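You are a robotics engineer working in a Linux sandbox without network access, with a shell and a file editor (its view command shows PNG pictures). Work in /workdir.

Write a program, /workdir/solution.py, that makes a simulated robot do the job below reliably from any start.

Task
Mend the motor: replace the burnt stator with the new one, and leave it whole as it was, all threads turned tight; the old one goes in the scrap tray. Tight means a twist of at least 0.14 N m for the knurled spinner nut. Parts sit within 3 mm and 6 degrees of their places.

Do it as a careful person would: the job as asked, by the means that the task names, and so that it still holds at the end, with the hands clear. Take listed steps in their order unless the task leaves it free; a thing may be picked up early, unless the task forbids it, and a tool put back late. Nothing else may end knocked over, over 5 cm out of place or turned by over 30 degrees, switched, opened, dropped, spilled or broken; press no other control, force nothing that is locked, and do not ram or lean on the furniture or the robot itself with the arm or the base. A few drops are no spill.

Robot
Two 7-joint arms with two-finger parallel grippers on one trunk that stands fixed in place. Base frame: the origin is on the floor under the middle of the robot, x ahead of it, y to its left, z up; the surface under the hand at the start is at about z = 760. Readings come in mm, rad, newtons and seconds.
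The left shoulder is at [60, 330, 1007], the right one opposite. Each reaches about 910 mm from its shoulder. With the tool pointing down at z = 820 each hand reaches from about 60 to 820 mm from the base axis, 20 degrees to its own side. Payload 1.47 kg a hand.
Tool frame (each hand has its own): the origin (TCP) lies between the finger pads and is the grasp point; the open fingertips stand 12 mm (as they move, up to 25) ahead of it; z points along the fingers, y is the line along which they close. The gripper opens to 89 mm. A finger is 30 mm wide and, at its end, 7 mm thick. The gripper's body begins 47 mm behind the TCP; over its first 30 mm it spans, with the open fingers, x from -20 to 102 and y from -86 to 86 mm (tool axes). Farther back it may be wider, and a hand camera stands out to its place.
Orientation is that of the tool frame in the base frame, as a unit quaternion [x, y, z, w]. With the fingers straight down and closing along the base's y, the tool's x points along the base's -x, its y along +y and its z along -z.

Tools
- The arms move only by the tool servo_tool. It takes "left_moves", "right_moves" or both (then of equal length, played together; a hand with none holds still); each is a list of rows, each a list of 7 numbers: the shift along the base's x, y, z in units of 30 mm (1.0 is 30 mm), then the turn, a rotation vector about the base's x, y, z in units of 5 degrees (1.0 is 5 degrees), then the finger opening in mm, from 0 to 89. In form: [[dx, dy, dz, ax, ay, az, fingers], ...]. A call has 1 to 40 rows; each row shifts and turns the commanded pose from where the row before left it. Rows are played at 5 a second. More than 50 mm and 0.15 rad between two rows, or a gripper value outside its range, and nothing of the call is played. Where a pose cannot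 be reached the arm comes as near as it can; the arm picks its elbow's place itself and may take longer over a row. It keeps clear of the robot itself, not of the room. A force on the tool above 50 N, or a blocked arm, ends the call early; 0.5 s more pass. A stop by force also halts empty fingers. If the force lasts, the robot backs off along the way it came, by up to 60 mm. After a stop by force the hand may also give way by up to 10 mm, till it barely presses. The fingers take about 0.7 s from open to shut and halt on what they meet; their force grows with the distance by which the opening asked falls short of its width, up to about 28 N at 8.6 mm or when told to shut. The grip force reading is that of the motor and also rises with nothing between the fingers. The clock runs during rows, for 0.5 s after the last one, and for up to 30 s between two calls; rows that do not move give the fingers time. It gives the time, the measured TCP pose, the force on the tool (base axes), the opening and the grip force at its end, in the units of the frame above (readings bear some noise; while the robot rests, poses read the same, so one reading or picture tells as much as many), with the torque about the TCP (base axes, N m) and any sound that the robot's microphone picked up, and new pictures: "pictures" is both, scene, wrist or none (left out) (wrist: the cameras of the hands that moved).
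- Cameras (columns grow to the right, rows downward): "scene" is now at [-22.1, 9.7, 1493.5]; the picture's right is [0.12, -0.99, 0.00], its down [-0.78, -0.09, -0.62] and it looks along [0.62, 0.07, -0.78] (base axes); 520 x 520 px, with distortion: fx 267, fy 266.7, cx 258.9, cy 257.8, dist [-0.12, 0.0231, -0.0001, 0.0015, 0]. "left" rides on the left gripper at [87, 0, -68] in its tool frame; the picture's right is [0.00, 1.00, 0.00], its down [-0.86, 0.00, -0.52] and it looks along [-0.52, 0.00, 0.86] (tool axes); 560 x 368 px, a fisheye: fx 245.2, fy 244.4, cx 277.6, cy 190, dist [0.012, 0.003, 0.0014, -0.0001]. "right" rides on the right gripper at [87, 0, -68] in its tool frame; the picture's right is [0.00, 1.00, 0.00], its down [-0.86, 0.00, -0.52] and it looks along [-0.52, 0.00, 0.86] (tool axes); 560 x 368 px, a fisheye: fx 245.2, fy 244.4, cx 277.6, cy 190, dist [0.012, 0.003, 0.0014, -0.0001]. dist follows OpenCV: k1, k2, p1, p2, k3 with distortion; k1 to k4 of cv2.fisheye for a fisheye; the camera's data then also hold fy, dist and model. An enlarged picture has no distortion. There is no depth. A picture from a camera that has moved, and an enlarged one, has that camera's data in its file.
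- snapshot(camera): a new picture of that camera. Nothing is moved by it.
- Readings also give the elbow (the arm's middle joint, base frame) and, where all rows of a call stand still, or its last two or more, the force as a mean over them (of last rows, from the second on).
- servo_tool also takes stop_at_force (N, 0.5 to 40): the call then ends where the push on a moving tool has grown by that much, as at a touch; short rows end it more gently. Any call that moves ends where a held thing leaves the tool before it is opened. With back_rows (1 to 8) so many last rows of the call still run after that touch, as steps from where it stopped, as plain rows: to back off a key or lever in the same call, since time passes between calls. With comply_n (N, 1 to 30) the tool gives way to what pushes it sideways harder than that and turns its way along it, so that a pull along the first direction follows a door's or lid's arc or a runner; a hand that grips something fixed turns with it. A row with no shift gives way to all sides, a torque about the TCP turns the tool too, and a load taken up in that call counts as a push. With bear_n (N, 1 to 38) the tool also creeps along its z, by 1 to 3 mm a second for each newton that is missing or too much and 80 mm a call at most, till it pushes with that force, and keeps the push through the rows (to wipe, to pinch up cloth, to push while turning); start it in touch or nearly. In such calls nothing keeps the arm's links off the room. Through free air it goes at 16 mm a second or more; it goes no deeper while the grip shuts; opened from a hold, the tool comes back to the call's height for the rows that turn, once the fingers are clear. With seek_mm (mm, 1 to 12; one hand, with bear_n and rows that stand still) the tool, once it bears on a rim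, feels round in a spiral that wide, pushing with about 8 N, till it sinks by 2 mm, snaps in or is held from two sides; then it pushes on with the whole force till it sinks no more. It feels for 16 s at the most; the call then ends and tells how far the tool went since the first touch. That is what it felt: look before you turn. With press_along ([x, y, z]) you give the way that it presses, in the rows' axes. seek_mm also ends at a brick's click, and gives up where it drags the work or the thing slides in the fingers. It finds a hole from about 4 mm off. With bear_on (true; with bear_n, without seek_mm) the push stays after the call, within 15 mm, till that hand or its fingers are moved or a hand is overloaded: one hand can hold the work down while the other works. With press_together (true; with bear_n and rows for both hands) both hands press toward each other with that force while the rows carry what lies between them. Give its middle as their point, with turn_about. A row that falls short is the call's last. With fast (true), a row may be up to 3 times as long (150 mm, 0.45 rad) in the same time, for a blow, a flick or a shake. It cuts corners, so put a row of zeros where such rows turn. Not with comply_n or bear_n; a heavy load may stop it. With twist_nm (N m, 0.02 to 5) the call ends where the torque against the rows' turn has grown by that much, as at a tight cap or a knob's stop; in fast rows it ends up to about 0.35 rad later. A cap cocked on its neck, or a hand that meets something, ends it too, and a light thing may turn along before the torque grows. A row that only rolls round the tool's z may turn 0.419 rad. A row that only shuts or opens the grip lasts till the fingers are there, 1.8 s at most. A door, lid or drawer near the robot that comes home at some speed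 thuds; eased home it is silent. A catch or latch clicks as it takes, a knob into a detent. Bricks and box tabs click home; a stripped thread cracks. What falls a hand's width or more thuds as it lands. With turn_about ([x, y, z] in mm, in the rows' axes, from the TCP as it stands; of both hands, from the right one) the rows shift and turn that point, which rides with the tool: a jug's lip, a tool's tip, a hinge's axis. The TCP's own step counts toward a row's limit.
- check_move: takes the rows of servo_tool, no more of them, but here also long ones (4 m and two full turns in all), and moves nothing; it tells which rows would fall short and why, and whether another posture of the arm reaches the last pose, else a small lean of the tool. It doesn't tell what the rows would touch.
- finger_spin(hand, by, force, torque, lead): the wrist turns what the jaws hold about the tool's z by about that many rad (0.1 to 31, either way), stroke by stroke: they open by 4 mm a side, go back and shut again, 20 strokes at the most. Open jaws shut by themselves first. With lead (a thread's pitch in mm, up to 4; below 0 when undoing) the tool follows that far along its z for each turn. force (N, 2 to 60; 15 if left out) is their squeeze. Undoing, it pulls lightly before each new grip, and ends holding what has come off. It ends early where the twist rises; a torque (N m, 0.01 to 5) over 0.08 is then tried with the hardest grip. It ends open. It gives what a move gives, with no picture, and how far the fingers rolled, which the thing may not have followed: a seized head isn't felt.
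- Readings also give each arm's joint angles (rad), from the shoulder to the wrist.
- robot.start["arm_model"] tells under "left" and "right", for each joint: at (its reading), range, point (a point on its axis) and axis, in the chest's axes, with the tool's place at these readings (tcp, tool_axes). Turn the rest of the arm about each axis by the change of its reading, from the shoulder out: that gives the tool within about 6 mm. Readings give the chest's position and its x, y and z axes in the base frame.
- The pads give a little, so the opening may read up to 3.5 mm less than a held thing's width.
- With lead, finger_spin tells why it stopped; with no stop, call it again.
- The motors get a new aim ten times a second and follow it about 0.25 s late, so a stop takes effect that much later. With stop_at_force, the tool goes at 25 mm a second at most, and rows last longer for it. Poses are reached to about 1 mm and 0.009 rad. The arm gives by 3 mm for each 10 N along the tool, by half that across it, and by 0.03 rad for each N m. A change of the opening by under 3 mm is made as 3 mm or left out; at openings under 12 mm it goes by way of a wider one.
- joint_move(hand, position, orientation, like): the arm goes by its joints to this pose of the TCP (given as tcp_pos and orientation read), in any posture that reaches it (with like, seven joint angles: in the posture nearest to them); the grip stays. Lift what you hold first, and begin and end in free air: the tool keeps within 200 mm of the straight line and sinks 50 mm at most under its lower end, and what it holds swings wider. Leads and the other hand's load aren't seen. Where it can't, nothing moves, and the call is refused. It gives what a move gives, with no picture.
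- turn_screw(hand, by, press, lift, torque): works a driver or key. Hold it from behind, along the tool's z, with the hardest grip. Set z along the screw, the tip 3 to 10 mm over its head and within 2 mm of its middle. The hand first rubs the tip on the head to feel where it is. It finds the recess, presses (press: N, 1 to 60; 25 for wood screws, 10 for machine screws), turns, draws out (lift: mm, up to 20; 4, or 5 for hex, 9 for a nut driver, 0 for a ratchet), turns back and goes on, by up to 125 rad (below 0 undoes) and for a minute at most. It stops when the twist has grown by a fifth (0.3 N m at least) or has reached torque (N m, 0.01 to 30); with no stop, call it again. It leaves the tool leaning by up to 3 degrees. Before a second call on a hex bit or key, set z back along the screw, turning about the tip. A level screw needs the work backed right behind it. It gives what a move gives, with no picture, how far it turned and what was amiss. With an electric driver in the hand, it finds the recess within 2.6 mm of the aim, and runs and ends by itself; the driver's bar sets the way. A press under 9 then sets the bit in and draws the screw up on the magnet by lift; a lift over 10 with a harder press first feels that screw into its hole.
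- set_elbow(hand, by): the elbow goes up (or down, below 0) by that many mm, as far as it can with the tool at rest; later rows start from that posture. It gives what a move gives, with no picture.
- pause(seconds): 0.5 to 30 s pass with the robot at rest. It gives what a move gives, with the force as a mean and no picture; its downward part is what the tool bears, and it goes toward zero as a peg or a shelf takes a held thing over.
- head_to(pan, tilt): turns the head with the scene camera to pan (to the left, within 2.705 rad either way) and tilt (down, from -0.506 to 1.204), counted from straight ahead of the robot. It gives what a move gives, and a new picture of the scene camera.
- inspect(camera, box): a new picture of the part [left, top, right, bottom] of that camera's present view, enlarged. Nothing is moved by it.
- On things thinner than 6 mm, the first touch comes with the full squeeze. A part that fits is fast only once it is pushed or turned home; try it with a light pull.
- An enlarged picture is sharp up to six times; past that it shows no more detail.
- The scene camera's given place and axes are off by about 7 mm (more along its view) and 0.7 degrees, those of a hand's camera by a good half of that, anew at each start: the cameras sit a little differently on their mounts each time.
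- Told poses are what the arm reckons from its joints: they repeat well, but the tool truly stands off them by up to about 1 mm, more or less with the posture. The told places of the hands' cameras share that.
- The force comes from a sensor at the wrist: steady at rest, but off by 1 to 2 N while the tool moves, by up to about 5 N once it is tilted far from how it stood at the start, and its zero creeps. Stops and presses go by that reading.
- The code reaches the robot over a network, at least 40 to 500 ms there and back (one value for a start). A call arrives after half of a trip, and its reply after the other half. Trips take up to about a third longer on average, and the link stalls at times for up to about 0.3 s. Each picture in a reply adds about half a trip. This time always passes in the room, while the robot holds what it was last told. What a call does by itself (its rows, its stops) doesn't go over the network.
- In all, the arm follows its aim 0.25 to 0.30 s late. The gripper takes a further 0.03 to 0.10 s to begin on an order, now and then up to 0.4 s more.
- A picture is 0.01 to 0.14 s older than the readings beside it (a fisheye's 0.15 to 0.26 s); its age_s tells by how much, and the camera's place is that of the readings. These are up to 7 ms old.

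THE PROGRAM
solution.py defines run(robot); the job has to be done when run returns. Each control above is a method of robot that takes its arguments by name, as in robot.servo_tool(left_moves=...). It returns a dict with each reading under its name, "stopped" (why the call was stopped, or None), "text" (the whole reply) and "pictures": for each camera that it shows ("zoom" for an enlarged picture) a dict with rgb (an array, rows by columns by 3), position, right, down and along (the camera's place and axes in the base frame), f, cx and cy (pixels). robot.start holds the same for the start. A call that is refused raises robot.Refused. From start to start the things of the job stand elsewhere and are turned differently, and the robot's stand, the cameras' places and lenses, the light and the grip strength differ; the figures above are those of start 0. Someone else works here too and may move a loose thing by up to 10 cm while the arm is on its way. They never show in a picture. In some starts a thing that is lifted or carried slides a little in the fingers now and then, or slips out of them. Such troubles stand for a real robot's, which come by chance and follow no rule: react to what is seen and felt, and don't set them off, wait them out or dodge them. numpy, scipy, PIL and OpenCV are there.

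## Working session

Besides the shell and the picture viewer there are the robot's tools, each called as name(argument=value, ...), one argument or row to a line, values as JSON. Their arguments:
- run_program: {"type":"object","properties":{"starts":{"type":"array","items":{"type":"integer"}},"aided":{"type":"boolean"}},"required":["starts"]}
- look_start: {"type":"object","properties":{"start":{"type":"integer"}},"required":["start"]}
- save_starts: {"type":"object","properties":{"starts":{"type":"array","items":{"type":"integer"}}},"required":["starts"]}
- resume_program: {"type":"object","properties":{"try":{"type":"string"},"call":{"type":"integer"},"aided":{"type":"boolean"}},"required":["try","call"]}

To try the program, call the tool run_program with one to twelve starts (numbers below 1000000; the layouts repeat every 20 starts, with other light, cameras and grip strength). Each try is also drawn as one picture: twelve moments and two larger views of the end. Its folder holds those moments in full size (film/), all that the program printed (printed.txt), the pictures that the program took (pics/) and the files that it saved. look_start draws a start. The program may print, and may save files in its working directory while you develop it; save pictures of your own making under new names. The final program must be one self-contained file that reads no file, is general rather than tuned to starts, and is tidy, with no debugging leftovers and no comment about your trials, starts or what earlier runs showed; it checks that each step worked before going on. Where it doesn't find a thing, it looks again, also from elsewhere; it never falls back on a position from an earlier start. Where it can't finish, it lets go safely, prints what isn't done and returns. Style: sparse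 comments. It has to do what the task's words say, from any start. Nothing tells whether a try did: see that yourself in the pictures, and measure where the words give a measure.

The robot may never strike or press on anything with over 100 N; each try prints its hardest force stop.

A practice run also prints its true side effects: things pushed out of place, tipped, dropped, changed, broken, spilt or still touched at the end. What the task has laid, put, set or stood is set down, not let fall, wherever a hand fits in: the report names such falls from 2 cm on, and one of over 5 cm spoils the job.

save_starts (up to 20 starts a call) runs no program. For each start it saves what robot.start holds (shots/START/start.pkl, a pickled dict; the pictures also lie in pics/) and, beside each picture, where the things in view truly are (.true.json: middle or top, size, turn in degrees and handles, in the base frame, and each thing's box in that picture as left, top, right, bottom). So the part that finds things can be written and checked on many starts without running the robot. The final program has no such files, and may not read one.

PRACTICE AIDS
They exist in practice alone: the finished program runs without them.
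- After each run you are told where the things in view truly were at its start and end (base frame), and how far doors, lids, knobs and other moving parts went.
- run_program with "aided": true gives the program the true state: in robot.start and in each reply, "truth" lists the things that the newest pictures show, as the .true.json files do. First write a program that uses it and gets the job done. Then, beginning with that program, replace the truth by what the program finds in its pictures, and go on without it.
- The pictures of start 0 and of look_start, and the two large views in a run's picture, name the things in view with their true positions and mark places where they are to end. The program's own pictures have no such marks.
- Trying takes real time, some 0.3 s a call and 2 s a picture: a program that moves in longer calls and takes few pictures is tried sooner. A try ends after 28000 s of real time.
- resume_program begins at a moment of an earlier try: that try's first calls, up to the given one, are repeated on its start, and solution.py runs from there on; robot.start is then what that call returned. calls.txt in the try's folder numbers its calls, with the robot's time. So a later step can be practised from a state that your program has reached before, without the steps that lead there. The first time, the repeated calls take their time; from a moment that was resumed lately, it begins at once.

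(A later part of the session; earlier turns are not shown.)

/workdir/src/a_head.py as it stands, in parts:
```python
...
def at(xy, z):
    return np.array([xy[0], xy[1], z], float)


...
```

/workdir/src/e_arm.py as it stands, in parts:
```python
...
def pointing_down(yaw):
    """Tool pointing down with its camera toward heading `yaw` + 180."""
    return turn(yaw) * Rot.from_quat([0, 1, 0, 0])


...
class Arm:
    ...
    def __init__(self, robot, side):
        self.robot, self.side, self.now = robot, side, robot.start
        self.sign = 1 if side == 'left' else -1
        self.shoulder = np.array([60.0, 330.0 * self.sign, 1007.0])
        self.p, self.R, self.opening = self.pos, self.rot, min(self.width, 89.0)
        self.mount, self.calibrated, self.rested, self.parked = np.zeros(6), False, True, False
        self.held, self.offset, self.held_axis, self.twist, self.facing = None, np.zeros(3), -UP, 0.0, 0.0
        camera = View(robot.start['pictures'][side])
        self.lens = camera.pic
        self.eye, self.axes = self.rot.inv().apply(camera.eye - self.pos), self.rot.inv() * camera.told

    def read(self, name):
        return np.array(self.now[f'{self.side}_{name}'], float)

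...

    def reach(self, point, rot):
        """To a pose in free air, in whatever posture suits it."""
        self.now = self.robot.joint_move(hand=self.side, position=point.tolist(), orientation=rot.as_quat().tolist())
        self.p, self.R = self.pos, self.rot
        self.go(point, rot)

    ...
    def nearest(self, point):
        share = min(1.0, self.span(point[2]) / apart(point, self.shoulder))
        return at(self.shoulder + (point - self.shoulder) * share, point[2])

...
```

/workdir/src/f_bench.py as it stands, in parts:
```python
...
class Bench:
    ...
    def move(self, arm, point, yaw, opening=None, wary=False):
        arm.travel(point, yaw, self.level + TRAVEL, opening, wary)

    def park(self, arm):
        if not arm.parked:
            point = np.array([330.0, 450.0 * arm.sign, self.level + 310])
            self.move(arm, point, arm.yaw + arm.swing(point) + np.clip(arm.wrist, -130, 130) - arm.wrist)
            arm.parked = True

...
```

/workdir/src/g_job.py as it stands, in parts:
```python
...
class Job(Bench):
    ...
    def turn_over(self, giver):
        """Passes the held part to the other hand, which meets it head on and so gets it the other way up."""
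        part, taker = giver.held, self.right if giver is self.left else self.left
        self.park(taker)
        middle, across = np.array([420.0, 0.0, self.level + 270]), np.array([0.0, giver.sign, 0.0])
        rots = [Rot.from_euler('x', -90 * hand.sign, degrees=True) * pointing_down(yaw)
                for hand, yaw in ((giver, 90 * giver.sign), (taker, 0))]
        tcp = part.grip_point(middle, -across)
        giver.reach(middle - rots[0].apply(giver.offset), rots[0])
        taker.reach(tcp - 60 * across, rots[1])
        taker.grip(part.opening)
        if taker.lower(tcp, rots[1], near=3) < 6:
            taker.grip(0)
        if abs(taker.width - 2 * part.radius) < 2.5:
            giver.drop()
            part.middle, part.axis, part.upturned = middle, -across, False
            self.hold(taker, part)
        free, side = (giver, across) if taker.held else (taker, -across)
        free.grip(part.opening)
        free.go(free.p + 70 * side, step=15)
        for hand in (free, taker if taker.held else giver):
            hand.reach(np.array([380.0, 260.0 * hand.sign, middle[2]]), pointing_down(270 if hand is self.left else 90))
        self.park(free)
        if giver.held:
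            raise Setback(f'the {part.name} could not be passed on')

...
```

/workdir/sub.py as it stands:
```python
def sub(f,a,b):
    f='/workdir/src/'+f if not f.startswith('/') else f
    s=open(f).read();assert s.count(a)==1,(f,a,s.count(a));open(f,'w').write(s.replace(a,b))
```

```bash
cd /workdir && cat src/b_view.py src/c_shape.py src/d_parts.py
```

```text
# ---------------------------------------------------------------- pictures

class View:
    """A picture with its camera; `mount` (shift, turn in camera axes) corrects the told place."""

    def __init__(self, pic, mount=None):
        self.pic, self.rgb = pic, np.ascontiguousarray(pic['rgb'])
        self.f = np.array([pic['f'], pic.get('fy', pic['f'])], float)
        self.c = np.array([pic['cx'], pic['cy']], float)
        self.model, self.dist = pic.get('model'), np.array(pic.get('dist', []), float)
        self.told = Rot.from_matrix(np.array([pic['right'], pic['down'], pic['along']], float).T)
        self.tensors, self.colours = {}, {}
        self.place(np.zeros(6) if mount is None else mount)

    def place(self, mount):
        self.eye = np.array(self.pic['position'], float) + self.told.apply(mount[:3])
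        self.axes = (self.told * Rot.from_rotvec(mount[3:])).as_matrix()

    def project(self, points):
        q = (np.asarray(points, float) - self.eye) @ self.axes
        k = self.dist
        if self.model == 'fisheye':
            r = np.hypot(q[..., 0], q[..., 1]) + 1e-9
            t = np.arctan2(r, q[..., 2])
            m = q[..., :2] * (t * np.polyval([*k[3::-1], 1], t * t) / r)[..., None]
        else:
            m = q[..., :2] / np.maximum(q[..., 2:], 1e-3)
            if len(k):
                u, v = m[..., 0], m[..., 1]
                r2 = np.minimum(u * u + v * v, 3.0)
                g = np.polyval([k[4], k[1], k[0], 1], r2)
                m = np.stack([u * g + 2 * k[2] * u * v + k[3] * (r2 + 2 * u * u),
                              v * g + 2 * k[3] * u * v + k[2] * (r2 + 2 * v * v)], -1)
        return m * self.f + self.c

    def sees(self, uv, margin=2):
        h, w = self.rgb.shape[:2]
        return (uv[..., 0] > margin) & (uv[..., 0] < w - 1 - margin) & (uv[..., 1] > margin) & (uv[..., 1] < h - 1 - margin)

    def scale(self, point):
        """Pixels per mm at a point."""
        side = unit(np.cross(point - self.eye, self.axes[:, 1]))
        return np.linalg.norm(self.project(point + side) - self.project(point))

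    def along_ray(self, point, z):
        """The point at height z that is seen where `point` is."""
        return self.eye + (point - self.eye) * (z - self.eye[2]) / (point[2] - self.eye[2])

    def colour(self, name, points):
        """How much of that colour, from 0 to 1, the picture shows at these points."""
        if not self.colours:
            rgb = cv2.GaussianBlur(self.rgb.astype(np.float32), (0, 0), 0.8)
            r, g, b = np.moveaxis(np.log(rgb + 8), -1, 0)
            warm, cool, light = r - g, b - g, rgb.mean(2)
            teal = ramp(warm, -0.22, -0.36) * ramp(cool, 0.35, 0.2)
            grey = ramp(abs(warm), 0.2, 0.1) * ramp(abs(cool), 0.2, 0.12)
            self.colours = dict(
                light=light, teal=teal, blue=ramp(cool, 0.25, 0.45),
                red=ramp(warm, 0.4, 0.7) * ramp(cool, -0.55, -0.35),
                orange=ramp(cool, -0.45, -0.7) * ramp(warm, 0.15, 0.3),
                warm=ramp(warm, 0.35, 0.55),
                white=grey * ramp(light, 90, 130), dark=ramp(light, 90, 60) * (1 - teal),
                metal=ramp(warm, -0.3, -0.15) * ramp(warm, 0.4, 0.25) * ramp(abs(cool), 0.4, 0.25))
        return sample(self.colours[name], self.project(points))

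    def edge(self, uv, normal, blur):
        """How strong an edge with that normal is at these pixels, in units of the picture's grain."""
        blur = round(max(blur, 0.8), 1)
        if blur not in self.tensors:
            image = cv2.GaussianBlur(np.sqrt(self.rgb.astype(np.float32) + 6), (0, 0), blur)
            gx, gy = cv2.Sobel(image, cv2.CV_32F, 1, 0), cv2.Sobel(image, cv2.CV_32F, 0, 1)
            tensor = np.stack([(gx * gx).sum(2), (gx * gy).sum(2), (gy * gy).sum(2)], -1) * blur ** 2
            grain = np.percentile((tensor[..., 0] + tensor[..., 2])[::3, ::3], 35)
            self.tensors[blur] = tensor / (grain + 0.15)
        xx, xy, yy = np.moveaxis(sample(self.tensors[blur], uv), -1, 0)
        a, b = normal[..., 0], normal[..., 1]
        across = np.maximum(xx * a * a + 2 * xy * a * b + yy * b * b, 0)
        return np.maximum(np.sqrt(across) - np.sqrt(np.maximum(xx + yy - across, 0)), 0)


def sample(image, uv):
    flat = np.clip(uv, -9, 9999).astype(np.float32).reshape(-1, 2)
    rows = np.resize(flat, (len(flat) // 1024 + 1, 1024, 2))
    out = cv2.remap(image, rows[..., 0], rows[..., 1], cv2.INTER_LINEAR)
    return out.reshape(rows.shape[0] * 1024, -1)[:len(flat)].reshape(uv.shape[:-1] + image.shape[2:])




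# ---------------------------------------------------------------- turned parts

OUTLINE = 72
WIDE = (2.5, 1.6, 1.2, 0.8, 0.4)


class Shape:
    """A convex turned body. `profile` holds (radius, height) from the foot up; `rings` holds the circles that
    show as edges, each with the slopes of the faces that meet there (0 for a side, 90 for a top)."""

    def __init__(self, profile, rings):
        self.radius, self.height = np.max(profile, 0)
        self.mesh = np.vstack([circle(r, z, 72) for r, z in profile])
        self.rings = rings

    def edges(self, eye, middle, axis):
        """Points and tangents, in the base frame, of the edges seen from `eye`; the outline comes first."""
        rot = upright(axis)
        foot = middle - axis * self.height / 2
        eye = rot.inv().apply(eye - foot)
        rays = upright(unit(UP * self.height / 2 - eye)).inv().apply(self.mesh - eye)
        flat = rays[:, :2] / rays[:, 2:]
        hull = cv2.convexHull(flat.astype(np.float32), returnPoints=False)[:, 0]
        hull = np.append(hull, hull[0])
        run = np.append(0, np.cumsum(np.linalg.norm(np.diff(flat[hull], axis=0), axis=1)))
        stops = np.arange(OUTLINE) * run[-1] / OUTLINE
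        points = [np.stack([np.interp(stops, run, c) for c in self.mesh[hull].T], -1)]
        tangents = [np.diff(self.mesh[hull], axis=0)[np.searchsorted(run, stops, 'right') - 1]]
        for r, z, *slopes in self.rings:
            ring = circle(r, z, 32 if r < 5 else 56)
            out = unit(ring * [1, 1, 0])
            facing = [(unit(eye - ring) * (out * np.cos(s) + UP * np.sin(s))).sum(1) > 0.15 for s in np.radians(slopes)]
            shown = np.all(facing, 0)
            points.append(ring[shown])
            tangents.append(np.cross(UP, out[shown]))
        return rot.apply(np.vstack(points)) + foot, rot.apply(unit(np.vstack(tangents)))


def trace(view, points, tangents):
    """Pixels of edge points and the edges' normals there."""
    uv = view.project(points)
    along = unit(view.project(points + 0.05 * tangents) - uv)
    return uv, along[..., ::-1] * [1, -1]


def fit(view, shape, middle, axis, slack, lean=0.01, reaches=(1.6, 0.8, 0.4)):
    """Draws a shape onto the edges of a picture. `slack` (mm along each base axis) and `lean` (degrees) say how far
    it may plausibly be from the given pose. Returns the middle, the axis and the share of its edges that were found."""
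    spread = np.array([*np.broadcast_to(slack, 3), lean, lean], float)
    scale, x = view.scale(middle), np.zeros(5)

    def tilt(x):
        return Rot.from_rotvec(upright(axis).apply([x[3], x[4], 0]), degrees=True)

    for reach in reaches:
        points, tangents = shape.edges(view.eye, middle + x[:3], tilt(x).apply(axis))
        uv, normal = trace(view, points, tangents)
        steps = np.linspace(-1, 1, 21)
        span = max(reach * scale, 1.5)
        strength = view.edge(uv[:, None] + normal[:, None] * steps[:, None] * span, normal[:, None], 1.0 + span / 12)
        crests = (strength[:, 1:-1] >= strength[:, :-2]) & (strength[:, 1:-1] > strength[:, 2:])
        best = (np.sqrt(strength[:, 1:-1]) * crests * (1 - 0.6 * steps[1:-1] ** 2)).argmax(1) + 1
        a, b, c = (strength[np.arange(len(uv)), best + k] for k in (-1, 0, 1))
        offset = (steps[best] + 0.05 * np.clip((c - a) / (2 * b - a - c + 1e-6), -1, 1)) * span
        weight = b / (b + 3) * crests.any(1) * view.sees(uv)
        target, local = uv + normal * offset[:, None], tilt(x).inv().apply(points - middle - x[:3])

        def misses(x):
            return ((view.project(tilt(x).apply(local) + middle + x[:3]) - target) * normal).sum(1) / scale

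        for _ in range(5):
            miss = misses(x)
            slope = np.stack([(misses(x + d) - miss) / 0.01 for d in np.eye(5) * 0.01], 1)
            trust = weight / (1 + (miss / (0.25 * reach)) ** 2) / 0.5 ** 2
            x = x - np.linalg.solve(slope.T * trust @ slope + np.diag(spread ** -2), slope.T * trust @ miss + x / spread ** 2)
    share = np.mean(weight * (np.abs(misses(x)) < max(0.25, 0.8 / scale)))
    return middle + x[:3], tilt(x).apply(axis), share


def match(view, part, middle, axis, shifts, step):
    """How well a part explains the picture at each of these shifts, which lie about `step` apart."""
    points, tangents = (a[::2] for a in part.shape.edges(view.eye, middle, axis))
    normal = trace(view, points, tangents)[1]
    blur = 1.2 * 1.3 ** round(np.log(max(0.5 * step * view.scale(middle), 1)) / np.log(1.3))
    strength = view.edge(view.project(points + shifts[:, None]), normal, blur)
    return np.mean(strength / (strength + 4), 1) * (0.4 + 0.6 * tint(view, part, middle, axis, shifts))


def tint(view, part, middle, axis, shifts):
    """How well, from 0 to 1, the colours within the outline suit a part."""
    rim = part.shape.edges(view.eye, middle, axis)[0][:OUTLINE:4] - middle
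    inside = middle + np.vstack([0.35 * rim[::2], 0.6 * rim, 0.85 * rim]) + shifts[:, None]
    suits = ramp(view.colour(part.colour, inside).mean(1), 0.03, 0.2)
    return suits * ramp(view.colour(part.shuns, inside).mean(1), 0.2, 0.08) if part.shuns else suits


def search(view, part, poses, shifts, step, count=3, **freedom):
    """Fits (quality, middle, axis) of a part, best first, from the poses (middle, axis), each tried at all shifts."""
    if not poses:
        return []
    scores = np.concatenate([match(view, part, middle, axis, shifts, step) for middle, axis in poses])
    states = np.vstack([np.c_[middle + shifts, np.tile(axis * 20, (len(shifts), 1))] for middle, axis in poses])
    fits = []
    for k in peaks(states, scores, 2.5 * step, count):
        middle, axis, share = fit(view, part.shape, states[k, :3], states[k, 3:] / 20, **freedom)
        fits.append((share * (0.4 + 0.6 * tint(view, part, middle, axis, np.zeros((1, 3)))[0]), middle, axis))
    return sorted(fits, key=lambda f: -f[0])


# ---------------------------------------------------------------- the things of the job

class Part:
    """`seat` is the height of its foot in the motor, `hold` that of the fingertips over its foot, and
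    `period` the turn after which it looks the same."""

    def __init__(self, name, shape, colour, shuns=None, seat=0.0, hold=0.0, period=None):
        self.name, self.shape, self.colour, self.shuns = name, shape, colour, shuns
        self.seat, self.hold, self.period = seat, hold, period
        self.radius, self.height, self.opening = shape.radius, shape.height, 2 * shape.radius + 16
        self.middle, self.axis, self.yaw, self.home_yaw = None, UP, 0.0, None
        self.mounted = self.placed = self.fitted = self.upturned = False

    def footprint(self, yaw):
        points = np.vstack([circle(self.radius, 0, 16), np.zeros(3)])
        if self.period == 180:
            points = np.vstack([points, turn(yaw).apply(lattice((BLADE, 9), 9).reshape(-1, 3))])
        return points

    def top(self):
        return self.footprint(self.yaw) + self.middle + self.height / 2 * UP

    def grip_point(self, middle, axis):
        return middle + axis * (tip_reach(2 * self.radius) + self.hold - self.height / 2)

    def read_yaw(self, view):
        """Its turn about the vertical, from the blades, the windows or the teeth."""
        angles = np.arange(360.0)
        if self.period == 180:
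            rays = np.stack([circle(r, 0, 360) for r in range(18, 56, 2)]) + self.middle
            white = view.colour('white', rays).mean(0).reshape(2, 180).sum(0)
            off = wrap(angles[:180] - np.convolve(np.tile(white, 3), np.hanning(31), 'same')[180:360].argmax(), 180)
            white = white * (abs(off) < 25) + 1e-6
            self.yaw = (np.average(off, weights=white) - off[0]) % 180
        elif self.period:
            radii, z = ((14, 15.5, 17), 12.5) if self.period == 60 else ((19.5, 19.8), 6)
            light = np.log(view.colour('light', np.stack([circle(r, z, 360) for r in radii]) + self.middle) + 8).mean(0)
            self.yaw = np.angle(np.sum(light * np.exp(2j * np.pi * angles / self.period))) / (2 * np.pi) * self.period


def make_parts():
    dome = [(11.66 * (1 - t ** 1.64) ** 0.67, 11.2 + 16.8 * t) for t in (0.15, 0.3, 0.45, 0.6, 0.72, 0.82, 0.9, 0.96, 1)]
    nut = Shape([(12, 0), (12, 11.2)] + dome, [(11.9, 11.2, 0, 20)])
    washer, hub, bell = (Shape([(r, 0), (r, h)], [(r, h, 0, 90), (3.3, h, 90)]) for r, h in ((11, 8), (11, 11), (24, 25)))
    stator = Shape([(9.5, 0), (20.4, 2), (20.4, 14), (9.5, 16)],
                   [(20.4, 14, 0, 90), (19.15, 14, 90), (9.5, 16, 90), (7.3, 16, 90)])
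    return (Part('spinner nut', nut, 'metal', 'warm', seat=94, hold=1.8),
            Part('drive washer', washer, 'red', seat=86, hold=1.2),
            Part('propeller', hub, 'dark', 'red', seat=75, hold=1.5, period=180),
            Part('bell', bell, 'blue', seat=50, hold=9, period=60),
            Part('burnt stator', stator, 'dark', 'orange', seat=51, hold=3, period=30),
            Part('new stator', stator, 'orange', seat=51, hold=3, period=30))


SHAFT = Part('shaft', Shape([(3, 0), (3, 23), (2.1, 24)], [(2.1, 24, 90)]), 'metal')
SCREWS = np.array([(x, y, SCREW_TOP) for x in (39, -39) for y in (56, -56)])


def blue_on_board(view, level):
    """Likely places of the motor: something blue at its height with the teal board to both sides."""
    grid = lattice((450, 700), 4) + [600, 0, level]
    teal = view.colour('teal', grid)
    sides = cv2.blur(teal, (45, 35))
    blue = cv2.GaussianBlur(view.colour('blue', grid + 60 * UP), (0, 0), 3)
    score = (blue * (np.roll(sides, 42, 1) + 0.05) * (np.roll(sides, -42, 1) + 0.05)).ravel()
    points = grid.reshape(-1, 3)
    return [points[k] for k in peaks(points, score, 80, 2) if score[k] > 0.002]


def find_screws(view, stand, reach):
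    """The corner screws of the stand's plate, as (which corner, point)."""
    grid = lattice(reach + 80, 1) + stand.middle + SCREW_TOP * UP
    image = sample(cv2.GaussianBlur(view.rgb, (0, 0), 1), view.project(grid)).min(2).astype(np.float32)
    ground = cv2.morphologyEx(image, cv2.MORPH_OPEN, cv2.getStructuringElement(cv2.MORPH_ELLIPSE, (11, 11)))
    spots = np.clip(cv2.GaussianBlur(image, (0, 0), 1.5) - ground, 0, 45) * ramp(ground, 170, 130)
    spots = cv2.GaussianBlur(cv2.dilate(spots, np.ones((5, 5), np.uint8)), (0, 0), 1.5)
    trials = []
    for twist in stand.yaw + np.arange(-8, 9, 2):
        for size in (0.94, 0.97, 1, 1.03, 1.06):
            cells = np.round(turn(twist).apply(SCREWS * size)[:, :2]).astype(int) + 80
            total = sum(spots[i:i + 2 * reach + 1, j:j + 2 * reach + 1] for i, j in cells)
            trials.append((total.max(), cells + np.unravel_index(total.argmax(), total.shape)))
    found = []
    for corner, (i, j) in enumerate(max(trials, key=lambda t: t[0])[1]):
        patch = lattice(9, 0.25) + grid[i, j]
        light = cv2.GaussianBlur(view.colour('light', patch), (0, 0), 1)
        low, high = np.median(light), light[20:-20, 20:-20].max()
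        count, labels, stats, _ = cv2.connectedComponentsWithStats((light > (low + high) / 2).astype(np.uint8))
        for k in range(1, count):
            width, height, area = stats[k, 2:] / [4, 4, 16]
            if 22 < area < 50 and area > 0.68 * width * height and abs(width - height) < 1.5 and high > low + 20:
                found.append((corner, patch[labels == k].mean(0)))
    return found


def find_tray(view, near):
    """The frame of the red tray, or None. What is dark may be a hand in front of it and counts neither way."""
    grid = lattice(230, 2) + near
    planes = [grid + z * UP for z in (4, TRAY_RIM - 2)]
    red = np.min([view.colour('red', p) for p in planes], 0)
    clear = np.min([view.sees(view.project(p)) * ramp(view.colour('light', p), 30, 55) for p in planes], 0)
    evidence = (red - (1 - red) * clear).astype(np.float32)
    trials = []
    for yaw in range(0, 180, 4):
        out = (abs(turn(-yaw).apply(lattice(76, 2).reshape(-1, 3))[:, :2]) - TRAY).max(1).reshape(77, 77)
        inside = (out < -1).astype(np.float32)
        score = (cv2.filter2D(evidence, -1, inside) - cv2.filter2D(red, -1, np.float32((out > 1) & (out < 10)))) / inside.sum()
        score += 0.2 * cv2.filter2D((1 - red) * clear, -1, np.float32((out > 1) & (out < 8))) / inside.sum()
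        trials.append((score.max(), grid.reshape(-1, 3)[score.argmax()], yaw))
    score, middle, yaw = max(trials, key=lambda t: t[0])
    return Frame(middle, yaw, TRAY) if score > 0.4 else None
```

```bash
cd /workdir && cat dbg.py drop.py mkresume.py lg.sh sub.py; ls runs | tail -30
```

```text
import functools, sys, traceback
np.set_printoptions(suppress=True, precision=1, linewidth=200)
class G: t=0; n=0; truth={}; job=None; depth=0; fresh=[]
NAMES={'spinner nut':'knurled spinner nut','drive washer':'red drive washer','propeller':'long carbon propeller','bell':'motor bell','burnt stator':'burnt stator','new stator':'new stator'}
LOG=open('log.txt','w');CL=open('cl.txt','w')
def log(*a): print('%6.1f #%d'%(G.t,G.n),' '*G.depth,*a,file=LOG,flush=True)
class Spy:
    def __init__(s,r): s.r=r; s.start=r.start; s.Refused=r.Refused
    def __getattr__(s,n):
        f=getattr(s.r,n)
        def g(**k):
            o=f(**k);G.n+=1;G.t=o.get('t',G.t)
            sd='right' if 'right_moves' in k or k.get('hand')=='right' else 'left'
            if n not in('inspect','snapshot'): print('%.1f #%d'%(G.t,G.n),sd[0],n[:5],len(k.get(sd+'_moves',[])),np.array(o[sd+'_tcp_pos']),'F',np.array(o[sd+'_ft_force']),'M',o[sd+'_moment'],'w',o[sd+'_width'],'j7 %.0f'%np.degrees(o[sd+'_joint angles'][6]),'el %.0f'%o[sd+'_elbow'][1],(o['stopped'] or '')[:60],o.get('fingers rolled',''),file=CL,flush=True)
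            if o.get('pictures') and o.get('truth'): G.truth={t['name']:t for t in o['truth'] if 'centre' in t}
            if o.get('stopped') and 'asked' not in o['stopped']: log('!! STOP',o['stopped'][:170])
            if o.get('sound') or 'hear' in o.get('text','') or 'sound' in o.get('text',''): log('!! SOUND',[l for l in o['text'].split('\n') if 'sound' in l or 'hear' in l])
            return o
        return g
def short(v):
    if isinstance(v,Part): return v.name.split()[-1] if 'stator' not in v.name else v.name.split()[0]
    if isinstance(v,Arm): return v.side[0].upper()
    if isinstance(v,(float,np.floating)): return '%.2f'%v
    if isinstance(v,np.ndarray): return str(np.round(v,1))
    if isinstance(v,(tuple,list)): return '('+','.join(short(x) for x in v[:3])+')'
    if isinstance(v,(int,bool,str,np.bool_)) or v is None: return str(v)[:20]
    return '_'
def tr(part):
    t=G.truth.get(NAMES.get(part.name)); return t and (t['centre'],t['yaw'],t.get('tilt'))
def watch(cls,name,after=None,enter=False):
    f=getattr(cls,name)
    @functools.wraps(f)
    def g(s,*a,**k):
        if enter: log('>',name,*[short(x) for x in a])
        G.depth+=1
        try: o=f(s,*a,**k)
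        finally: G.depth-=1
        if after: log(name,*[short(x) for x in a if isinstance(x,(Part,Arm))],'->',short(o),*after(s,*a))
        return o
    setattr(cls,name,g)
_search=search
def search(view,part,poses,*a,**k):
    o=_search(view,part,poses,*a,**k)
    if not o: return o
    q,m,ax=o[0]
    log('  search',short(part),len(poses),'q %.2f'%q,m,'d',(m-poses[0][0]) if len(poses)==1 else '','tilt %.1f'%slant(ax));return o
for n in ('set_aside','scrap','mount','unscrew','screw_on','start_thread','put'): watch(Job,n,enter=True)
watch(Bench,'adjust',lambda s,a,sh:(len(sh),[len(x[1]) for x in sh],a.mount[:3],np.degrees(a.mount[3:])*10,np.round(s.stand.middle[:2],2),'%.2f'%s.stand.yaw))
watch(Bench,'see_stand',lambda s,*a:(a,np.round(s.stand.middle[:2],1)))
_fs=find_screws
def find_screws(v,st,r):
    o=_fs(v,st,r);log('  screws',r,len(o),np.round(np.mean([p-st.carry(SCREWS[k]) for k,p in o],0)[:2],1) if o else '');return o
watch(Bench,'feel_nut',lambda s:())
watch(Bench,'find_tray',lambda s,a:(s.tray.middle,s.tray.yaw,G.truth.get('scrap tray',{}).get('centre')))
watch(Bench,'examine',lambda s,a,p:(p.middle,'yaw %.1f'%p.yaw,'tilt %.1f'%slant(p.axis),'UPTURNED'*int(p.upturned),'T',tr(p)))
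watch(Bench,'on_shaft',lambda s,p:(np.round(s.stand.middle[:2],2),'yaw %.1f'%p.yaw,'T',tr(p)))
watch(Bench,'spot',lambda s,p,*a:('T',tr(p)))
watch(Job,'grasp',lambda s,a,p:('w',a.width,'yaw %.0f'%a.yaw,'off',a.offset))
watch(Job,'regard',lambda s,a:(a.offset,'tilt %.1f'%slant(-a.held_axis),'w',a.width,'pos',a.pos,'T',tr(a.held)))
watch(Job,'regrip_nut',lambda s,*a:(s.left.pos,s.left.force,s.left.width))
watch(Job,'thread',lambda s,*a:(s.left.pos,s.left.force))
watch(Job,'stroke',lambda s,*a:(np.round(s.stand.middle[:2],1),s.left.force))
watch(Job,'tighten',lambda s,*a:())
watch(Arm,'lower',lambda s,*a:(s.pos,s.force))
watch(Arm,'wiggle',lambda s,r:(r,s.pos,s.force))
_print=print
def print(*a,**k):
    if k: return _print(*a,**k)
    log('!!',*a);_print('%.0f'%G.t,*a)
_init=Job.__init__
def init(s,r): G.job=s;_init(s,r)
Job.__init__=init
for n in ('turn_over','make_room','uncover'): watch(Job,n,enter=True)
watch(Arm,'reach',lambda s,*a:(s.pos,np.degrees(s.read('joint angles')),s.read('elbow')))
_run=run
def run(robot):
    try: _run(Spy(robot))
    except Exception: log(traceback.format_exc());raise

_play=Arm.play
class D: rng=None; P=0.45; n=0; most=9; only=None
def play(self,rows,**o):
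    if D.rng is None: D.rng=np.random.default_rng(int(abs(self.robot.start['pictures']['left']['rgb'].astype(np.int64).sum()))+SEED)
    if self.held and not o and len(rows)>=7 and D.n<D.most and (D.only is None or self.held.name in D.only) and self.p[2]>900 and np.linalg.norm(np.array(rows)[:,:2].sum(0))>30 and D.rng.random()<D.P:
        k=D.rng.integers(0,len(rows)-2);rows=np.array(rows[:k+3],float);part=self.held;rows[k+1:,6]=2*part.radius+14;D.n+=1
        p0=self.p+rows[:k+2,:3].sum(0)
        self.held=None;_play(self,rows);_play(self,self.leg(opening=0)*3);self.held=part
        self.robot.pause(seconds=1.5);self.robot.snapshot(camera='scene');t=tr(part)
        if not t: self.robot.snapshot(camera=self.side);t=tr(part)
        log('DROP',short(part),'at',np.round(G.job.stand.local(p0)),'->',t and (np.round(G.job.stand.local(np.array(t[0]))),t[1:]))
        return _play(self,self.leg())
    return _play(self,rows,**o)
Arm.play=play
SEED=0
# mkresume.py run start call lostpart  -> solution.py that rebuilds the job state from that run's log
import sys,re,glob,numpy as np
run,s,call,lost=sys.argv[1],sys.argv[2],int(sys.argv[3]),sys.argv[4]
extra=sys.argv[5] if len(sys.argv)>5 else ''
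st=dict(M={},home={},tray=None,put={})
for l in open(f'runs/{run}_start{s}/log.txt'):
    m=re.match(r' *[\d.]+ #(\d+)',l)
    if not m or int(m[1])>call: continue
    if m:=re.search(r'adjust ([LR]) -> True .*?\] \[(.*?)\] \[(.*?)\] \[(.*?)\] (\S+)',l):
        st['M'][m[1]]=list(map(float,np.r_[np.array(m[2].split(),float),np.radians(np.array(m[3].split(),float)/10)]));st['c']=list(map(float,m[4].split()));st['yaw']=float(m[5])
    if (m:=re.search(r'feel_nut -> ([\d.]+)',l)) and 'level' not in st: st['level']=float(m[1])-122
    if m:=re.search(r'on_shaft (\w+) -> -?\d\S* \[(.*?)\] yaw (\S+)',l): st['home'].setdefault(m[1],float(m[3]))
    if m:=re.search(r'find_tray \w -> _ \[(.*?)\] (\d+)',l): st['tray']=(list(map(float,m[1].split())),float(m[2]))
code=''.join(open(f).read() for f in sorted(glob.glob('src/*.py')))+open('dbg.py').read()+f'''
ST={st!r};LOST={lost!r}
_Job=Job
def Job(r):
    r.start=dict(r.start);r.start['pictures']={{s:r.snapshot(camera=s)['pictures'][s] for s in('left','right')}}
    T={{}}
    for c in ('left','right','scene'): r.snapshot(camera=c);T.update(G.truth)
    j=_Job(r);j.level=ST['level'];j.stand=Frame([*ST['c'],j.level],ST['yaw'],PLATE);j.board=Frame(j.stand.middle,ST['yaw'],BOARD);j.threaded=False
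    for k,a in (('L',j.left),('R',j.right)):
        if k in ST['M']: a.mount=np.array(ST['M'][k]);a.calibrated=True
    if ST['tray']: j.tray=Frame(*ST['tray'],TRAY)
    for p in j.parts:
        t=T.get(NAMES[p.name]);p.home_yaw=ST['home'].get(short(p))
        c=np.array(t['centre']) if t else j.shaft(p.seat+p.height/2) if p is j.burnt else None
        if c is None: log('unseen',p.name);continue
        p.middle=c;p.yaw=t['yaw'] if t else 0;p.mounted=bool(apart(c,j.stand.middle)<3);p.placed=not p.mounted and short(p)!=LOST
        if p is j.new and not j.tray: p.middle=None;p.placed=False
    j.scrapped=bool(j.tray and j.tray.covers(j.burnt.middle))
    for p in j.parts: p.fitted=p.mounted and j.scrapped
    {extra}
    return j
'''
open('solution.py','w').write(code)
#!/bin/bash
# lg.sh run start t0 t1 [exclude]
awk -v a=$3 -v b=$4 '$1>=a && $1<=b' runs/$1_start$2/log.txt | grep -vE "${5:-search|regrip_nut}" | sed 's/  */ /g; s/\.0\([],]\)/\1/g; s/ -> None//; s/0000*[0-9] / /' | cut -c1-150
def sub(f,a,b):
    f='/workdir/src/'+f if not f.startswith('/') else f
    s=open(f).read();assert s.count(a)==1,(f,a,s.count(a));open(f,'w').write(s.replace(a,b))
018_start17
018_start19
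018_start2
019_start101
019_start103
019_start104
019_start105
019_start107
019_start108
019_start109
019_start111
019_start112
019_start114
019_start116
019_start118
020_start101
020_start103
020_start104
020_start108
020_start112
020_start116
021_start120
021_start121
021_start122
021_start123
021_start126
021_start127
021_start129
021_start131
022_start126
```

```bash
cd /workdir && python - <<'E'
from sub import sub
sub('e_arm.py','''    def reach(self, point, rot):
        """To a pose in free air, in whatever posture suits it."""
        self.now = self.robot.joint_move(hand=self.side, position=point.tolist(), orientation=rot.as_quat().tolist())
''','''    def reach(self, point, rot, **posture):
        """To a pose in free air, by the joints."""
        self.now = self.robot.joint_move(hand=self.side, position=point.tolist(), orientation=rot.as_quat().tolist(), **posture)
''')
sub('g_job.py','''        self.park(taker)
        middle, across''','''        self.park(taker)
        self.move(giver, giver.nearest(at(giver.p, self.level + 230)), giver.yaw)
        postures = {hand: (hand.p, hand.R, hand.read('joint angles').tolist()) for hand in (giver, taker)}
        middle, across''')
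sub('g_job.py','''            hand.reach(np.array([380.0, 260.0 * hand.sign, middle[2]]), pointing_down(270 if hand is self.left else 90))
''','''            hand.reach(self.post(hand), pointing_down(270 if hand is self.left else 90), like=hand.posture)
''')
E
grep -n "postures" src/g_job.py; tail -12 runs/022_start126/cl.txt; grep -n "reach" runs/022_start126/log.txt; grep -h "j7" runs/020_start103/cl.txt | head -5
```

```text
78:        postures = {hand: (hand.p, hand.R, hand.read('joint angles').tolist()) for hand in (giver, taker)}
305.4 #36 l servo 16 [446.7 -84.3 850.6] F [0.7 0.1 0.3] M [-0.01, 0.1, -0.01] w 64.1 j7 107 el 95  
306.6 #37 l pause 0 [446.3 -83.9 850.2] F [ 0.6 -0.1 -0.2] M [0.0, 0.08, -0.02] w 64.1 j7 107 el 96  
309.0 #39 l servo 5 [445.9 -82.8 829.4] F [ 0.4 -0.3 -0.2] M [0.05, 0.06, -0.01] w 64.1 j7 106 el 90  
311.3 #40 l servo 8 [445.5 -83.1 801.7] F [ 0.7 -0.1  0. ] M [0.0, 0.1, 0.0] w 64.1 j7 105 el 84  
313.0 #41 l servo 1 [445.7 -83.  801.9] F [-0.2  0.2  2.7] M [0.01, 0.01, 0.0] w 48.0 j7 105 el 84  
314.1 #42 l servo 2 [445.7 -83.2 821.7] F [ 0.6  0.  -0.8] M [0.0, 0.09, -0.01] w 48.0 j7 106 el 89  
315.5 #43 l servo 3 [445.2 -82.8 928. ] F [ 0.6 -0.1 -1.3] M [0.01, 0.1, -0.01] w 48.0 j7 111 el 117  
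319.3 #44 l servo 16 [515.9 331.9 836.2] F [ 0.6  0.2 -0.4] M [-0.02, 0.09, -0.01] w 48.0 j7 66 el 219  
322.3 #45 l servo 15 [515.3 331.3 802.3] F [ 0.  -0.1  0.5] M [-0.02, 0.05, 0.0] w 48.0 j7 62 el 207 stopped in row 11 (left hand): the force on the tool changed 
324.0 #46 l servo 4 [515.2 330.9 838.1] F [ 0.6 -0.1 -0.4] M [0.0, 0.08, -0.01] w 60.0 j7 65 el 216  
325.2 #47 l servo 2 [515.2 330.4 927.2] F [ 0.8  0.  -0.3] M [-0.01, 0.12, -0.03] w 60.0 j7 73 el 237  
327.1 #48 l servo 6 [ 329.7  449.9 1079.1] F [ 0.9 -0.2 -0.2] M [0.04, 0.13, 0.0] w 60.0 j7 65 el 154  
11: 261.0 #18    reach -> None [ 419.9   19.7 1039.3] [ 108.3  -77.3  -79.6  148.2   37.4   13.8 -112.6] [ 198.   583.  1079.8]
12: 267.5 #20    reach -> None [ 420.7  -78.5 1040. ] [ 21.4  -5.3 -20.2 143.7  89.8  87.8 131.1] [  87. -339. 1303.]
14: 282.0 #27    reach -> None [ 380.   259.9 1039.6] [-39.4 -40.2  38.  131.2  23.6  83.4  78.5] [ -41.   205.  1257.8]
15: 286.2 #29    reach -> None [ 380.3 -260.  1039.3] [-33.3 -37.7  34.2 131.7  20.2  81.4  81.6] [ -44.8 -226.  1266. ]
3.4 #1 r servo 10 [ 331.  -449.2 1079. ] F [ 0.3 -0.2  0.2] M [0.03, 0.05, 0.0] w 88.9 j7 -114 el -372  
6.0 #2 l servo 9 [443.4 196.7 998.9] F [-0.1 -0.5  0.1] M [0.08, -0.01, 0.0] w 80.2 j7 -63 el 373  
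7.0 #3 l pause 0 [443.3 196.6 999.2] F [-0.3 -0.6  0.2] M [0.08, -0.04, 0.01] w 80.2 j7 -63 el 374  
8.3 #5 l servo 2 [454.9 192.8 938.5] F [-0.2 -0.4  0.4] M [0.07, -0.03, 0.0] w 80.2 j7 -66 el 349  
9.4 #6 l pause 0 [454.6 192.6 938.8] F [ 0.  -0.4  0.3] M [0.06, 0.0, 0.0] w 80.2 j7 -66 el 350  
```

```bash
cd /workdir && python - <<'E'
from sub import sub
sub('g_job.py','''        postures = {hand: (hand.p, hand.R, hand.read('joint angles').tolist()) for hand in (giver, taker)}
''','')
sub('g_job.py','''            hand.reach(self.post(hand), pointing_down(270 if hand is self.left else 90), like=hand.posture)
''','''            hand.reach(np.array([380.0, 260.0 * hand.sign, middle[2]]), pointing_down(-90 * hand.sign), like=hand.posture)
''')
sub('e_arm.py','''        self.p, self.R, self.opening = self.pos, self.rot, min(self.width, 89.0)
''','''        self.p, self.R, self.opening = self.pos, self.rot, min(self.width, 89.0)
        self.posture = self.read('joint angles')[:6].tolist() + [1.5 * self.sign]
''')
E
grep -h "j7" runs/020_start103/cl.txt | awk 'NR%25==0' | cut -c1-130 | head -12
python mkresume.py 021 126 149 bell "j.steps=lambda: [] if j.bell.placed else [('x',j.set_aside,j.bell)]"
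```

```text
43.0 #29 l servo 7 [457.1 196.5 890.7] F [ 0.7 -0.9 -5.5] M [0.04, -0.05, -0.01] w 23.6 j7 -42 el 323  
85.8 #54 l servo 1 [456.6 197.2 894.9] F [ 0.1 -0.1  0.1] M [0.02, 0.02, 0.0] w 35.7 j7 162 el 316  
125.5 #79 l servo 3 [462.7 356.7 926.6] F [-0.4 -0.3  0. ] M [0.04, -0.08, 0.01] w 35.7 j7 86 el 331  
173.1 #110 l servo 10 [457.2 195.5 879. ] F [ 0.  -0.7  0.4] M [0.1, -0.01, 0.01] w 63.8 j7 108 el 314  
229.7 #139 l pause 0 [478.  -65.1 941.8] F [-0.2 -0.5 -0.2] M [0.08, -0.04, 0.01] w 88.9 j7 101 el 255  
275.1 #172 l servo 8 [456.2 197.2 926.6] F [-0.2  0.1 -0.6] M [-0.02, -0.06, 0.02] w 47.9 j7 107 el 316  
317.2 #204 l servo 10 [456.2 196.6 897.8] F [0.  0.  0.3] M [0.0, -0.04, 0.02] w 22.0 j7 106 el 315  
361.3 #234 l servo 5 [456.3 197.1 926.7] F [ 0.1 -0.3  0.1] M [0.04, 0.01, 0.01] w 38.0 j7 107 el 315  
406.0 #266 l pause 0 [456.6 196.3 927.2] F [-0.1 -0.1  0.1] M [0.0, -0.02, 0.01] w 23.6 j7 110 el 332  
455.8 #293 l servo 7 [457.9 197.5 893.5] F [4.2 1.2 1. ] M [0.11, -0.19, 0.04] w 23.9 j7 41 el 318  
498.9 #318 l servo 9 [456.  197.  931.1] F [-0.6  0.   0.3] M [-0.01, -0.11, 0.01] w 35.7 j7 107 el 315  
```

resume_program(
  try="021_start126",
  call=149,
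  aided=true,
)

```text
start 126: the program ran to its end; ended at 304 s after 36 calls; force stops 0; side effects: none; picture: runs/023_start126/film.png
truly, at the start (base frame, mm): new stator middle [414.0, -163.0, 777.0], turned -88.0 degrees; motor bell middle [507.0, 46.0, 831.0], turned -90.0 degrees; long carbon propeller middle [507.0, 46.0, 849.0], turned -90.0 degrees; knurled spinner nut middle [507.0, 46.0, 877.0], turned -90.0 degrees; burnt stator middle [507.0, 46.0, 828.0], turned -90.0 degrees; scrap tray top [527.0, -216.0, 773.0], turned -90.0 degrees; thrust stand middle [507.0, 46.0, 821.0], turned -90.0 degrees; teal kit board middle [507.0, 46.0, 764.0], turned -90.0 degrees; scrap tray middle [527.0, -216.0, 781.0], turned -90.0 degrees; lid middle [684.0, -205.0, 866.0], turned -90.0 degrees
truly, at the end (base frame, mm): new stator middle [414.0, -163.0, 777.0], turned -88.0 degrees; motor bell middle [437.0, -68.0, 781.0], turned -37.0 degrees; long carbon propeller middle [446.0, 254.0, 774.0], turned -89.0 degrees; red drive washer middle [511.0, 262.0, 773.0], turned -95.0 degrees; knurled spinner nut middle [509.0, 216.0, 783.0], turned -58.0 degrees; burnt stator middle [507.0, 46.0, 828.0], turned -90.0 degrees; scrap tray top [527.0, -216.0, 773.0], turned -90.0 degrees; memory card middle [411.0, 504.0, 765.0], turned -3.0 degrees; memory card middle [438.0, 504.0, 765.0], turned 0.0 degrees; memory card middle [465.0, 504.0, 765.0], turned 3.0 degrees; usb stick middle [532.0, 504.0, 768.0], turned 6.0 degrees; parts tray middle [532.0, 577.0, 777.0], turned 0.0 degrees; hex key set middle [532.0, 654.0, 778.0], turned 0.0 degrees; scrap tray middle [527.0, -216.0, 781.0], turned -90.0 degrees
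truly, parts that move: remote's PHOTO button slides from 0 (shut) to 2 (open) mm: -0 at the start, -0 to -0 on the way, -0 at the end; remote's COMPASS button slides from 0 (shut) to 2 (open) mm: -0 at the start, -0 to -0 on the way, -0 at the end; remote's LEVEL button slides from 0 (shut) to 2 (open) mm: -0 at the start, -0 to -0 on the way, -0 at the end; remote's MOTORS button slides from 0 (shut) to 2 (open) mm: -0 at the start, -0 to -0 on the way, -0 at the end; remote's POWER button slides from 0 (shut) to 2 (open) mm: -0 at the start, -0 to -0 on the way, -0 at the end; camera tilt slider slides from 0 (shut) to 32 (open) mm: 0 at the start, 0 to 0 on the way, 0 at the end; yaw stick turns from 0 (shut) to 25 (open) degrees: -0 at the start, -0 to -0 on the way, -0 at the end; plain right-hand front propeller turns from 0 (shut) to 360 (open) degrees: -0.3 at the start, -0.3 to -0.3 on the way, -0.3 at the end
285 Stopped: it found no way there; nothing moved. Not done: x
```

```bash
cd /workdir && cat runs/023_start126/log.txt | cut -c1-170 | tail -22; tail -14 runs/023_start126/cl.txt | cut -c1-150
```

```text
   0.0 #5  > set_aside bell
 242.9 #9      search bell 31 q 0.62 [523.1 150.  782. ] d  tilt 0.0
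 242.9 #9      search bell 14 q 0.11 [370.4 106.6 773.2] d  tilt 0.0
 242.9 #9   spot bell -> ([523.1 150.  782. ],[521.6 143.3 781.6],[505.3  19.8 795.4]) T ([523.0, 150.0, 781.0], 117.0, 180)
 246.3 #12      search bell 1 q 0.55 [522.9 149.9 781.7] d [-0.2 -0.1 -0.4] tilt 0.1
 246.3 #12   examine L bell -> True [522.9 150.  782. ] yaw -13.0 tilt 0.0 UPTURNED T ([523.0, 150.0, 781.0], 117.0, 180)
 251.7 #14    lower -> 0.25 [522.8 149.6 801.6] [ 0.6 -0.1  0.2]
 254.4 #16   grasp L bell -> None w 48.0 yaw -90 off [ 0.4 -0.  19.8]
 254.4 #16   > turn_over L
 263.6 #19    reach -> None [ 419.5   20.  1038.2] [ 108.3  -77.6  -80.   148.1   36.6   14.3 -112.2] [ 198.   584.  1078.9]
 270.0 #21    reach -> None [ 420.7  -79.5 1039.6] [ 21.   -5.6 -19.8 144.1  89.9  87.4 131.3] [  85.1 -339.1 1302.8]
 274.8 #23    lower -> 0.02 [ 420.1  -19.4 1039.6] [ 0.2 -0.4 -0.1]
 285.4 #28    reach -> None [ 381.   260.1 1040. ] [ 10.  -29.3   1.8 132.3   0.9  77.3 101.4] [ -37.   345.1 1288.1]
 285.4 #28  !! Stopped: it found no way there; nothing moved. Not done: x
 287.4 #29  > put R [437.3 -69.5 769.5]
 298.4 #32   lower -> -2.08 [437.6 -69.9 799.6] [-0.1  0.   0.6]
271.3 #22 r servo 1 [ 420.6  -79.4 1039.9] F [ 0.  -0.4  0. ] M [-0.02, 0.01, 0.0] w 64.1 j7 131 el -339  
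274.8 #23 r servo 14 [ 420.1  -19.4 1039.6] F [ 0.2 -0.4 -0.1] M [0.01, 0.01, 0.03] w 64.1 j7 130 el -328  
276.6 #24 r servo 1 [ 420.4  -19.7 1038.8] F [ 0.3 -1.1  0. ] M [-0.05, 0.0, 0.07] w 48.0 j7 131 el -328  
277.8 #25 l servo 1 [ 419.7   19.4 1038.3] F [ 0.5  0.4 -1. ] M [-0.17, 0.0, -0.14] w 64.1 j7 -112 el 584  
279.4 #26 l servo 5 [ 419.4   89.6 1038.3] F [ 0.6  0.1 -1.1] M [-0.19, -0.01, -0.18] w 64.1 j7 -109 el 607  
284.4 #27 l joint 0 [ 379.4  260.3 1039.7] F [0.5 0.1 0.2] M [-0.02, 0.08, -0.01] w 64.1 j7 102 el 346  
285.4 #28 l servo 1 [ 381.   260.1 1040. ] F [0.4 0.1 0.3] M [-0.02, 0.05, -0.01] w 64.1 j7 101 el 345  
287.4 #29 l servo 5 [ 329.8  450.3 1080. ] F [ 0.7 -0.4 -0.1] M [0.05, 0.09, 0.0] w 64.1 j7 109 el 319  
290.6 #30 r servo 11 [ 420.1  -20.  1038.5] F [ 0.  -0.6 -0.2] M [0.07, 0.02, -0.01] w 48.0 j7 175 el -58  
295.3 #31 r servo 20 [437.5 -70.1 835.2] F [ 0.1 -0.5 -0.6] M [0.07, 0.03, -0.01] w 48.0 j7 -71 el -173  
298.4 #32 r servo 15 [437.6 -69.9 799.6] F [-0.1  0.   0.6] M [0.05, 0.04, 0.0] w 48.0 j7 -74 el -154 stopped in row 12 (right hand): the force on the
300.1 #33 r servo 4 [437.1 -70.2 835.8] F [ 0.2 -0.1 -0.2] M [0.01, 0.04, -0.01] w 60.0 j7 -71 el -174  
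301.4 #34 r servo 3 [437.  -70.2 927.2] F [ 0.  -0.5  0.6] M [0.07, 0.02, -0.01] w 60.0 j7 -64 el -215  
304.1 #35 r servo 10 [ 329.1 -450.8 1080.1] F [ 0.2 -0.2  0.1] M [0.02, 0.03, 0.0] w 60.0 j7 -63 el -188  
```

```bash
cd /workdir && python - <<'E'
from sub import sub
sub('e_arm.py',"[:6].tolist() + [1.5 * self.sign]","[:6].tolist() + [1.8]")
sub('e_arm.py','''        """To a pose in free air, by the joints."""
        self.now = self.robot.joint_move(hand=self.side, position=point.tolist(), orientation=rot.as_quat().tolist(), **posture)
''','''        """To a pose in free air, by the joints: in the posture asked for, or else in any."""
        pose = dict(hand=self.side, position=point.tolist(), orientation=rot.as_quat().tolist())
        try:
            self.now = self.robot.joint_move(**pose, **posture)
        except self.robot.Refused:
            self.now = self.robot.joint_move(**pose)
''')
E
python mkresume.py 021 126 149 bell "j.steps=lambda: [] if j.bell.placed else [('x',j.set_aside,j.bell)]"
```

```text
(no output)
```

resume_program(
  try="021_start126",
  call=149,
  aided=true,
)

```text
start 126: the program ran to its end; ended at 331 s after 49 calls; force stops 0; side effects: none; picture: runs/024_start126/film.png
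truly, at the start (base frame, mm): new stator middle [414.0, -163.0, 777.0], turned -88.0 degrees; motor bell middle [507.0, 46.0, 831.0], turned -90.0 degrees; long carbon propeller middle [507.0, 46.0, 849.0], turned -90.0 degrees; knurled spinner nut middle [507.0, 46.0, 877.0], turned -90.0 degrees; burnt stator middle [507.0, 46.0, 828.0], turned -90.0 degrees; scrap tray top [527.0, -216.0, 773.0], turned -90.0 degrees; thrust stand middle [507.0, 46.0, 821.0], turned -90.0 degrees; teal kit board middle [507.0, 46.0, 764.0], turned -90.0 degrees; scrap tray middle [527.0, -216.0, 781.0], turned -90.0 degrees; lid middle [684.0, -205.0, 866.0], turned -90.0 degrees
truly, at the end (base frame, mm): new stator middle [414.0, -163.0, 777.0], turned -88.0 degrees; motor bell middle [515.0, 330.0, 781.0], turned -16.0 degrees; long carbon propeller middle [446.0, 254.0, 774.0], turned -89.0 degrees; red drive washer middle [511.0, 262.0, 773.0], turned -95.0 degrees; knurled spinner nut middle [509.0, 216.0, 783.0], turned -58.0 degrees; burnt stator middle [507.0, 46.0, 828.0], turned -90.0 degrees; scrap tray top [527.0, -216.0, 773.0], turned -90.0 degrees; memory card middle [411.0, 504.0, 765.0], turned -3.0 degrees; memory card middle [438.0, 504.0, 765.0], turned 0.0 degrees; memory card middle [465.0, 504.0, 765.0], turned 3.0 degrees; usb stick middle [532.0, 504.0, 768.0], turned 6.0 degrees; parts tray middle [532.0, 577.0, 777.0], turned 0.0 degrees; hex key set middle [532.0, 654.0, 778.0], turned 0.0 degrees; scrap tray middle [527.0, -216.0, 781.0], turned -90.0 degrees
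truly, parts that move: remote's PHOTO button slides from 0 (shut) to 2 (open) mm: -0 at the start, -0 to -0 on the way, -0 at the end; remote's COMPASS button slides from 0 (shut) to 2 (open) mm: -0 at the start, -0 to -0 on the way, -0 at the end; remote's LEVEL button slides from 0 (shut) to 2 (open) mm: -0 at the start, -0 to -0 on the way, -0 at the end; remote's MOTORS button slides from 0 (shut) to 2 (open) mm: -0 at the start, -0 to -0 on the way, -0 at the end; remote's POWER button slides from 0 (shut) to 2 (open) mm: -0 at the start, -0 to -0 on the way, -0 at the end; camera tilt slider slides from 0 (shut) to 32 (open) mm: 0 at the start, 0 to 0 on the way, 0 at the end; yaw stick turns from 0 (shut) to 25 (open) degrees: -0 at the start, -0 to -0 on the way, -0 at the end; plain right-hand front propeller turns from 0 (shut) to 360 (open) degrees: -0.3 at the start, -0.3 to -0.3 on the way, -0.3 at the end
328 The motor is mended
```

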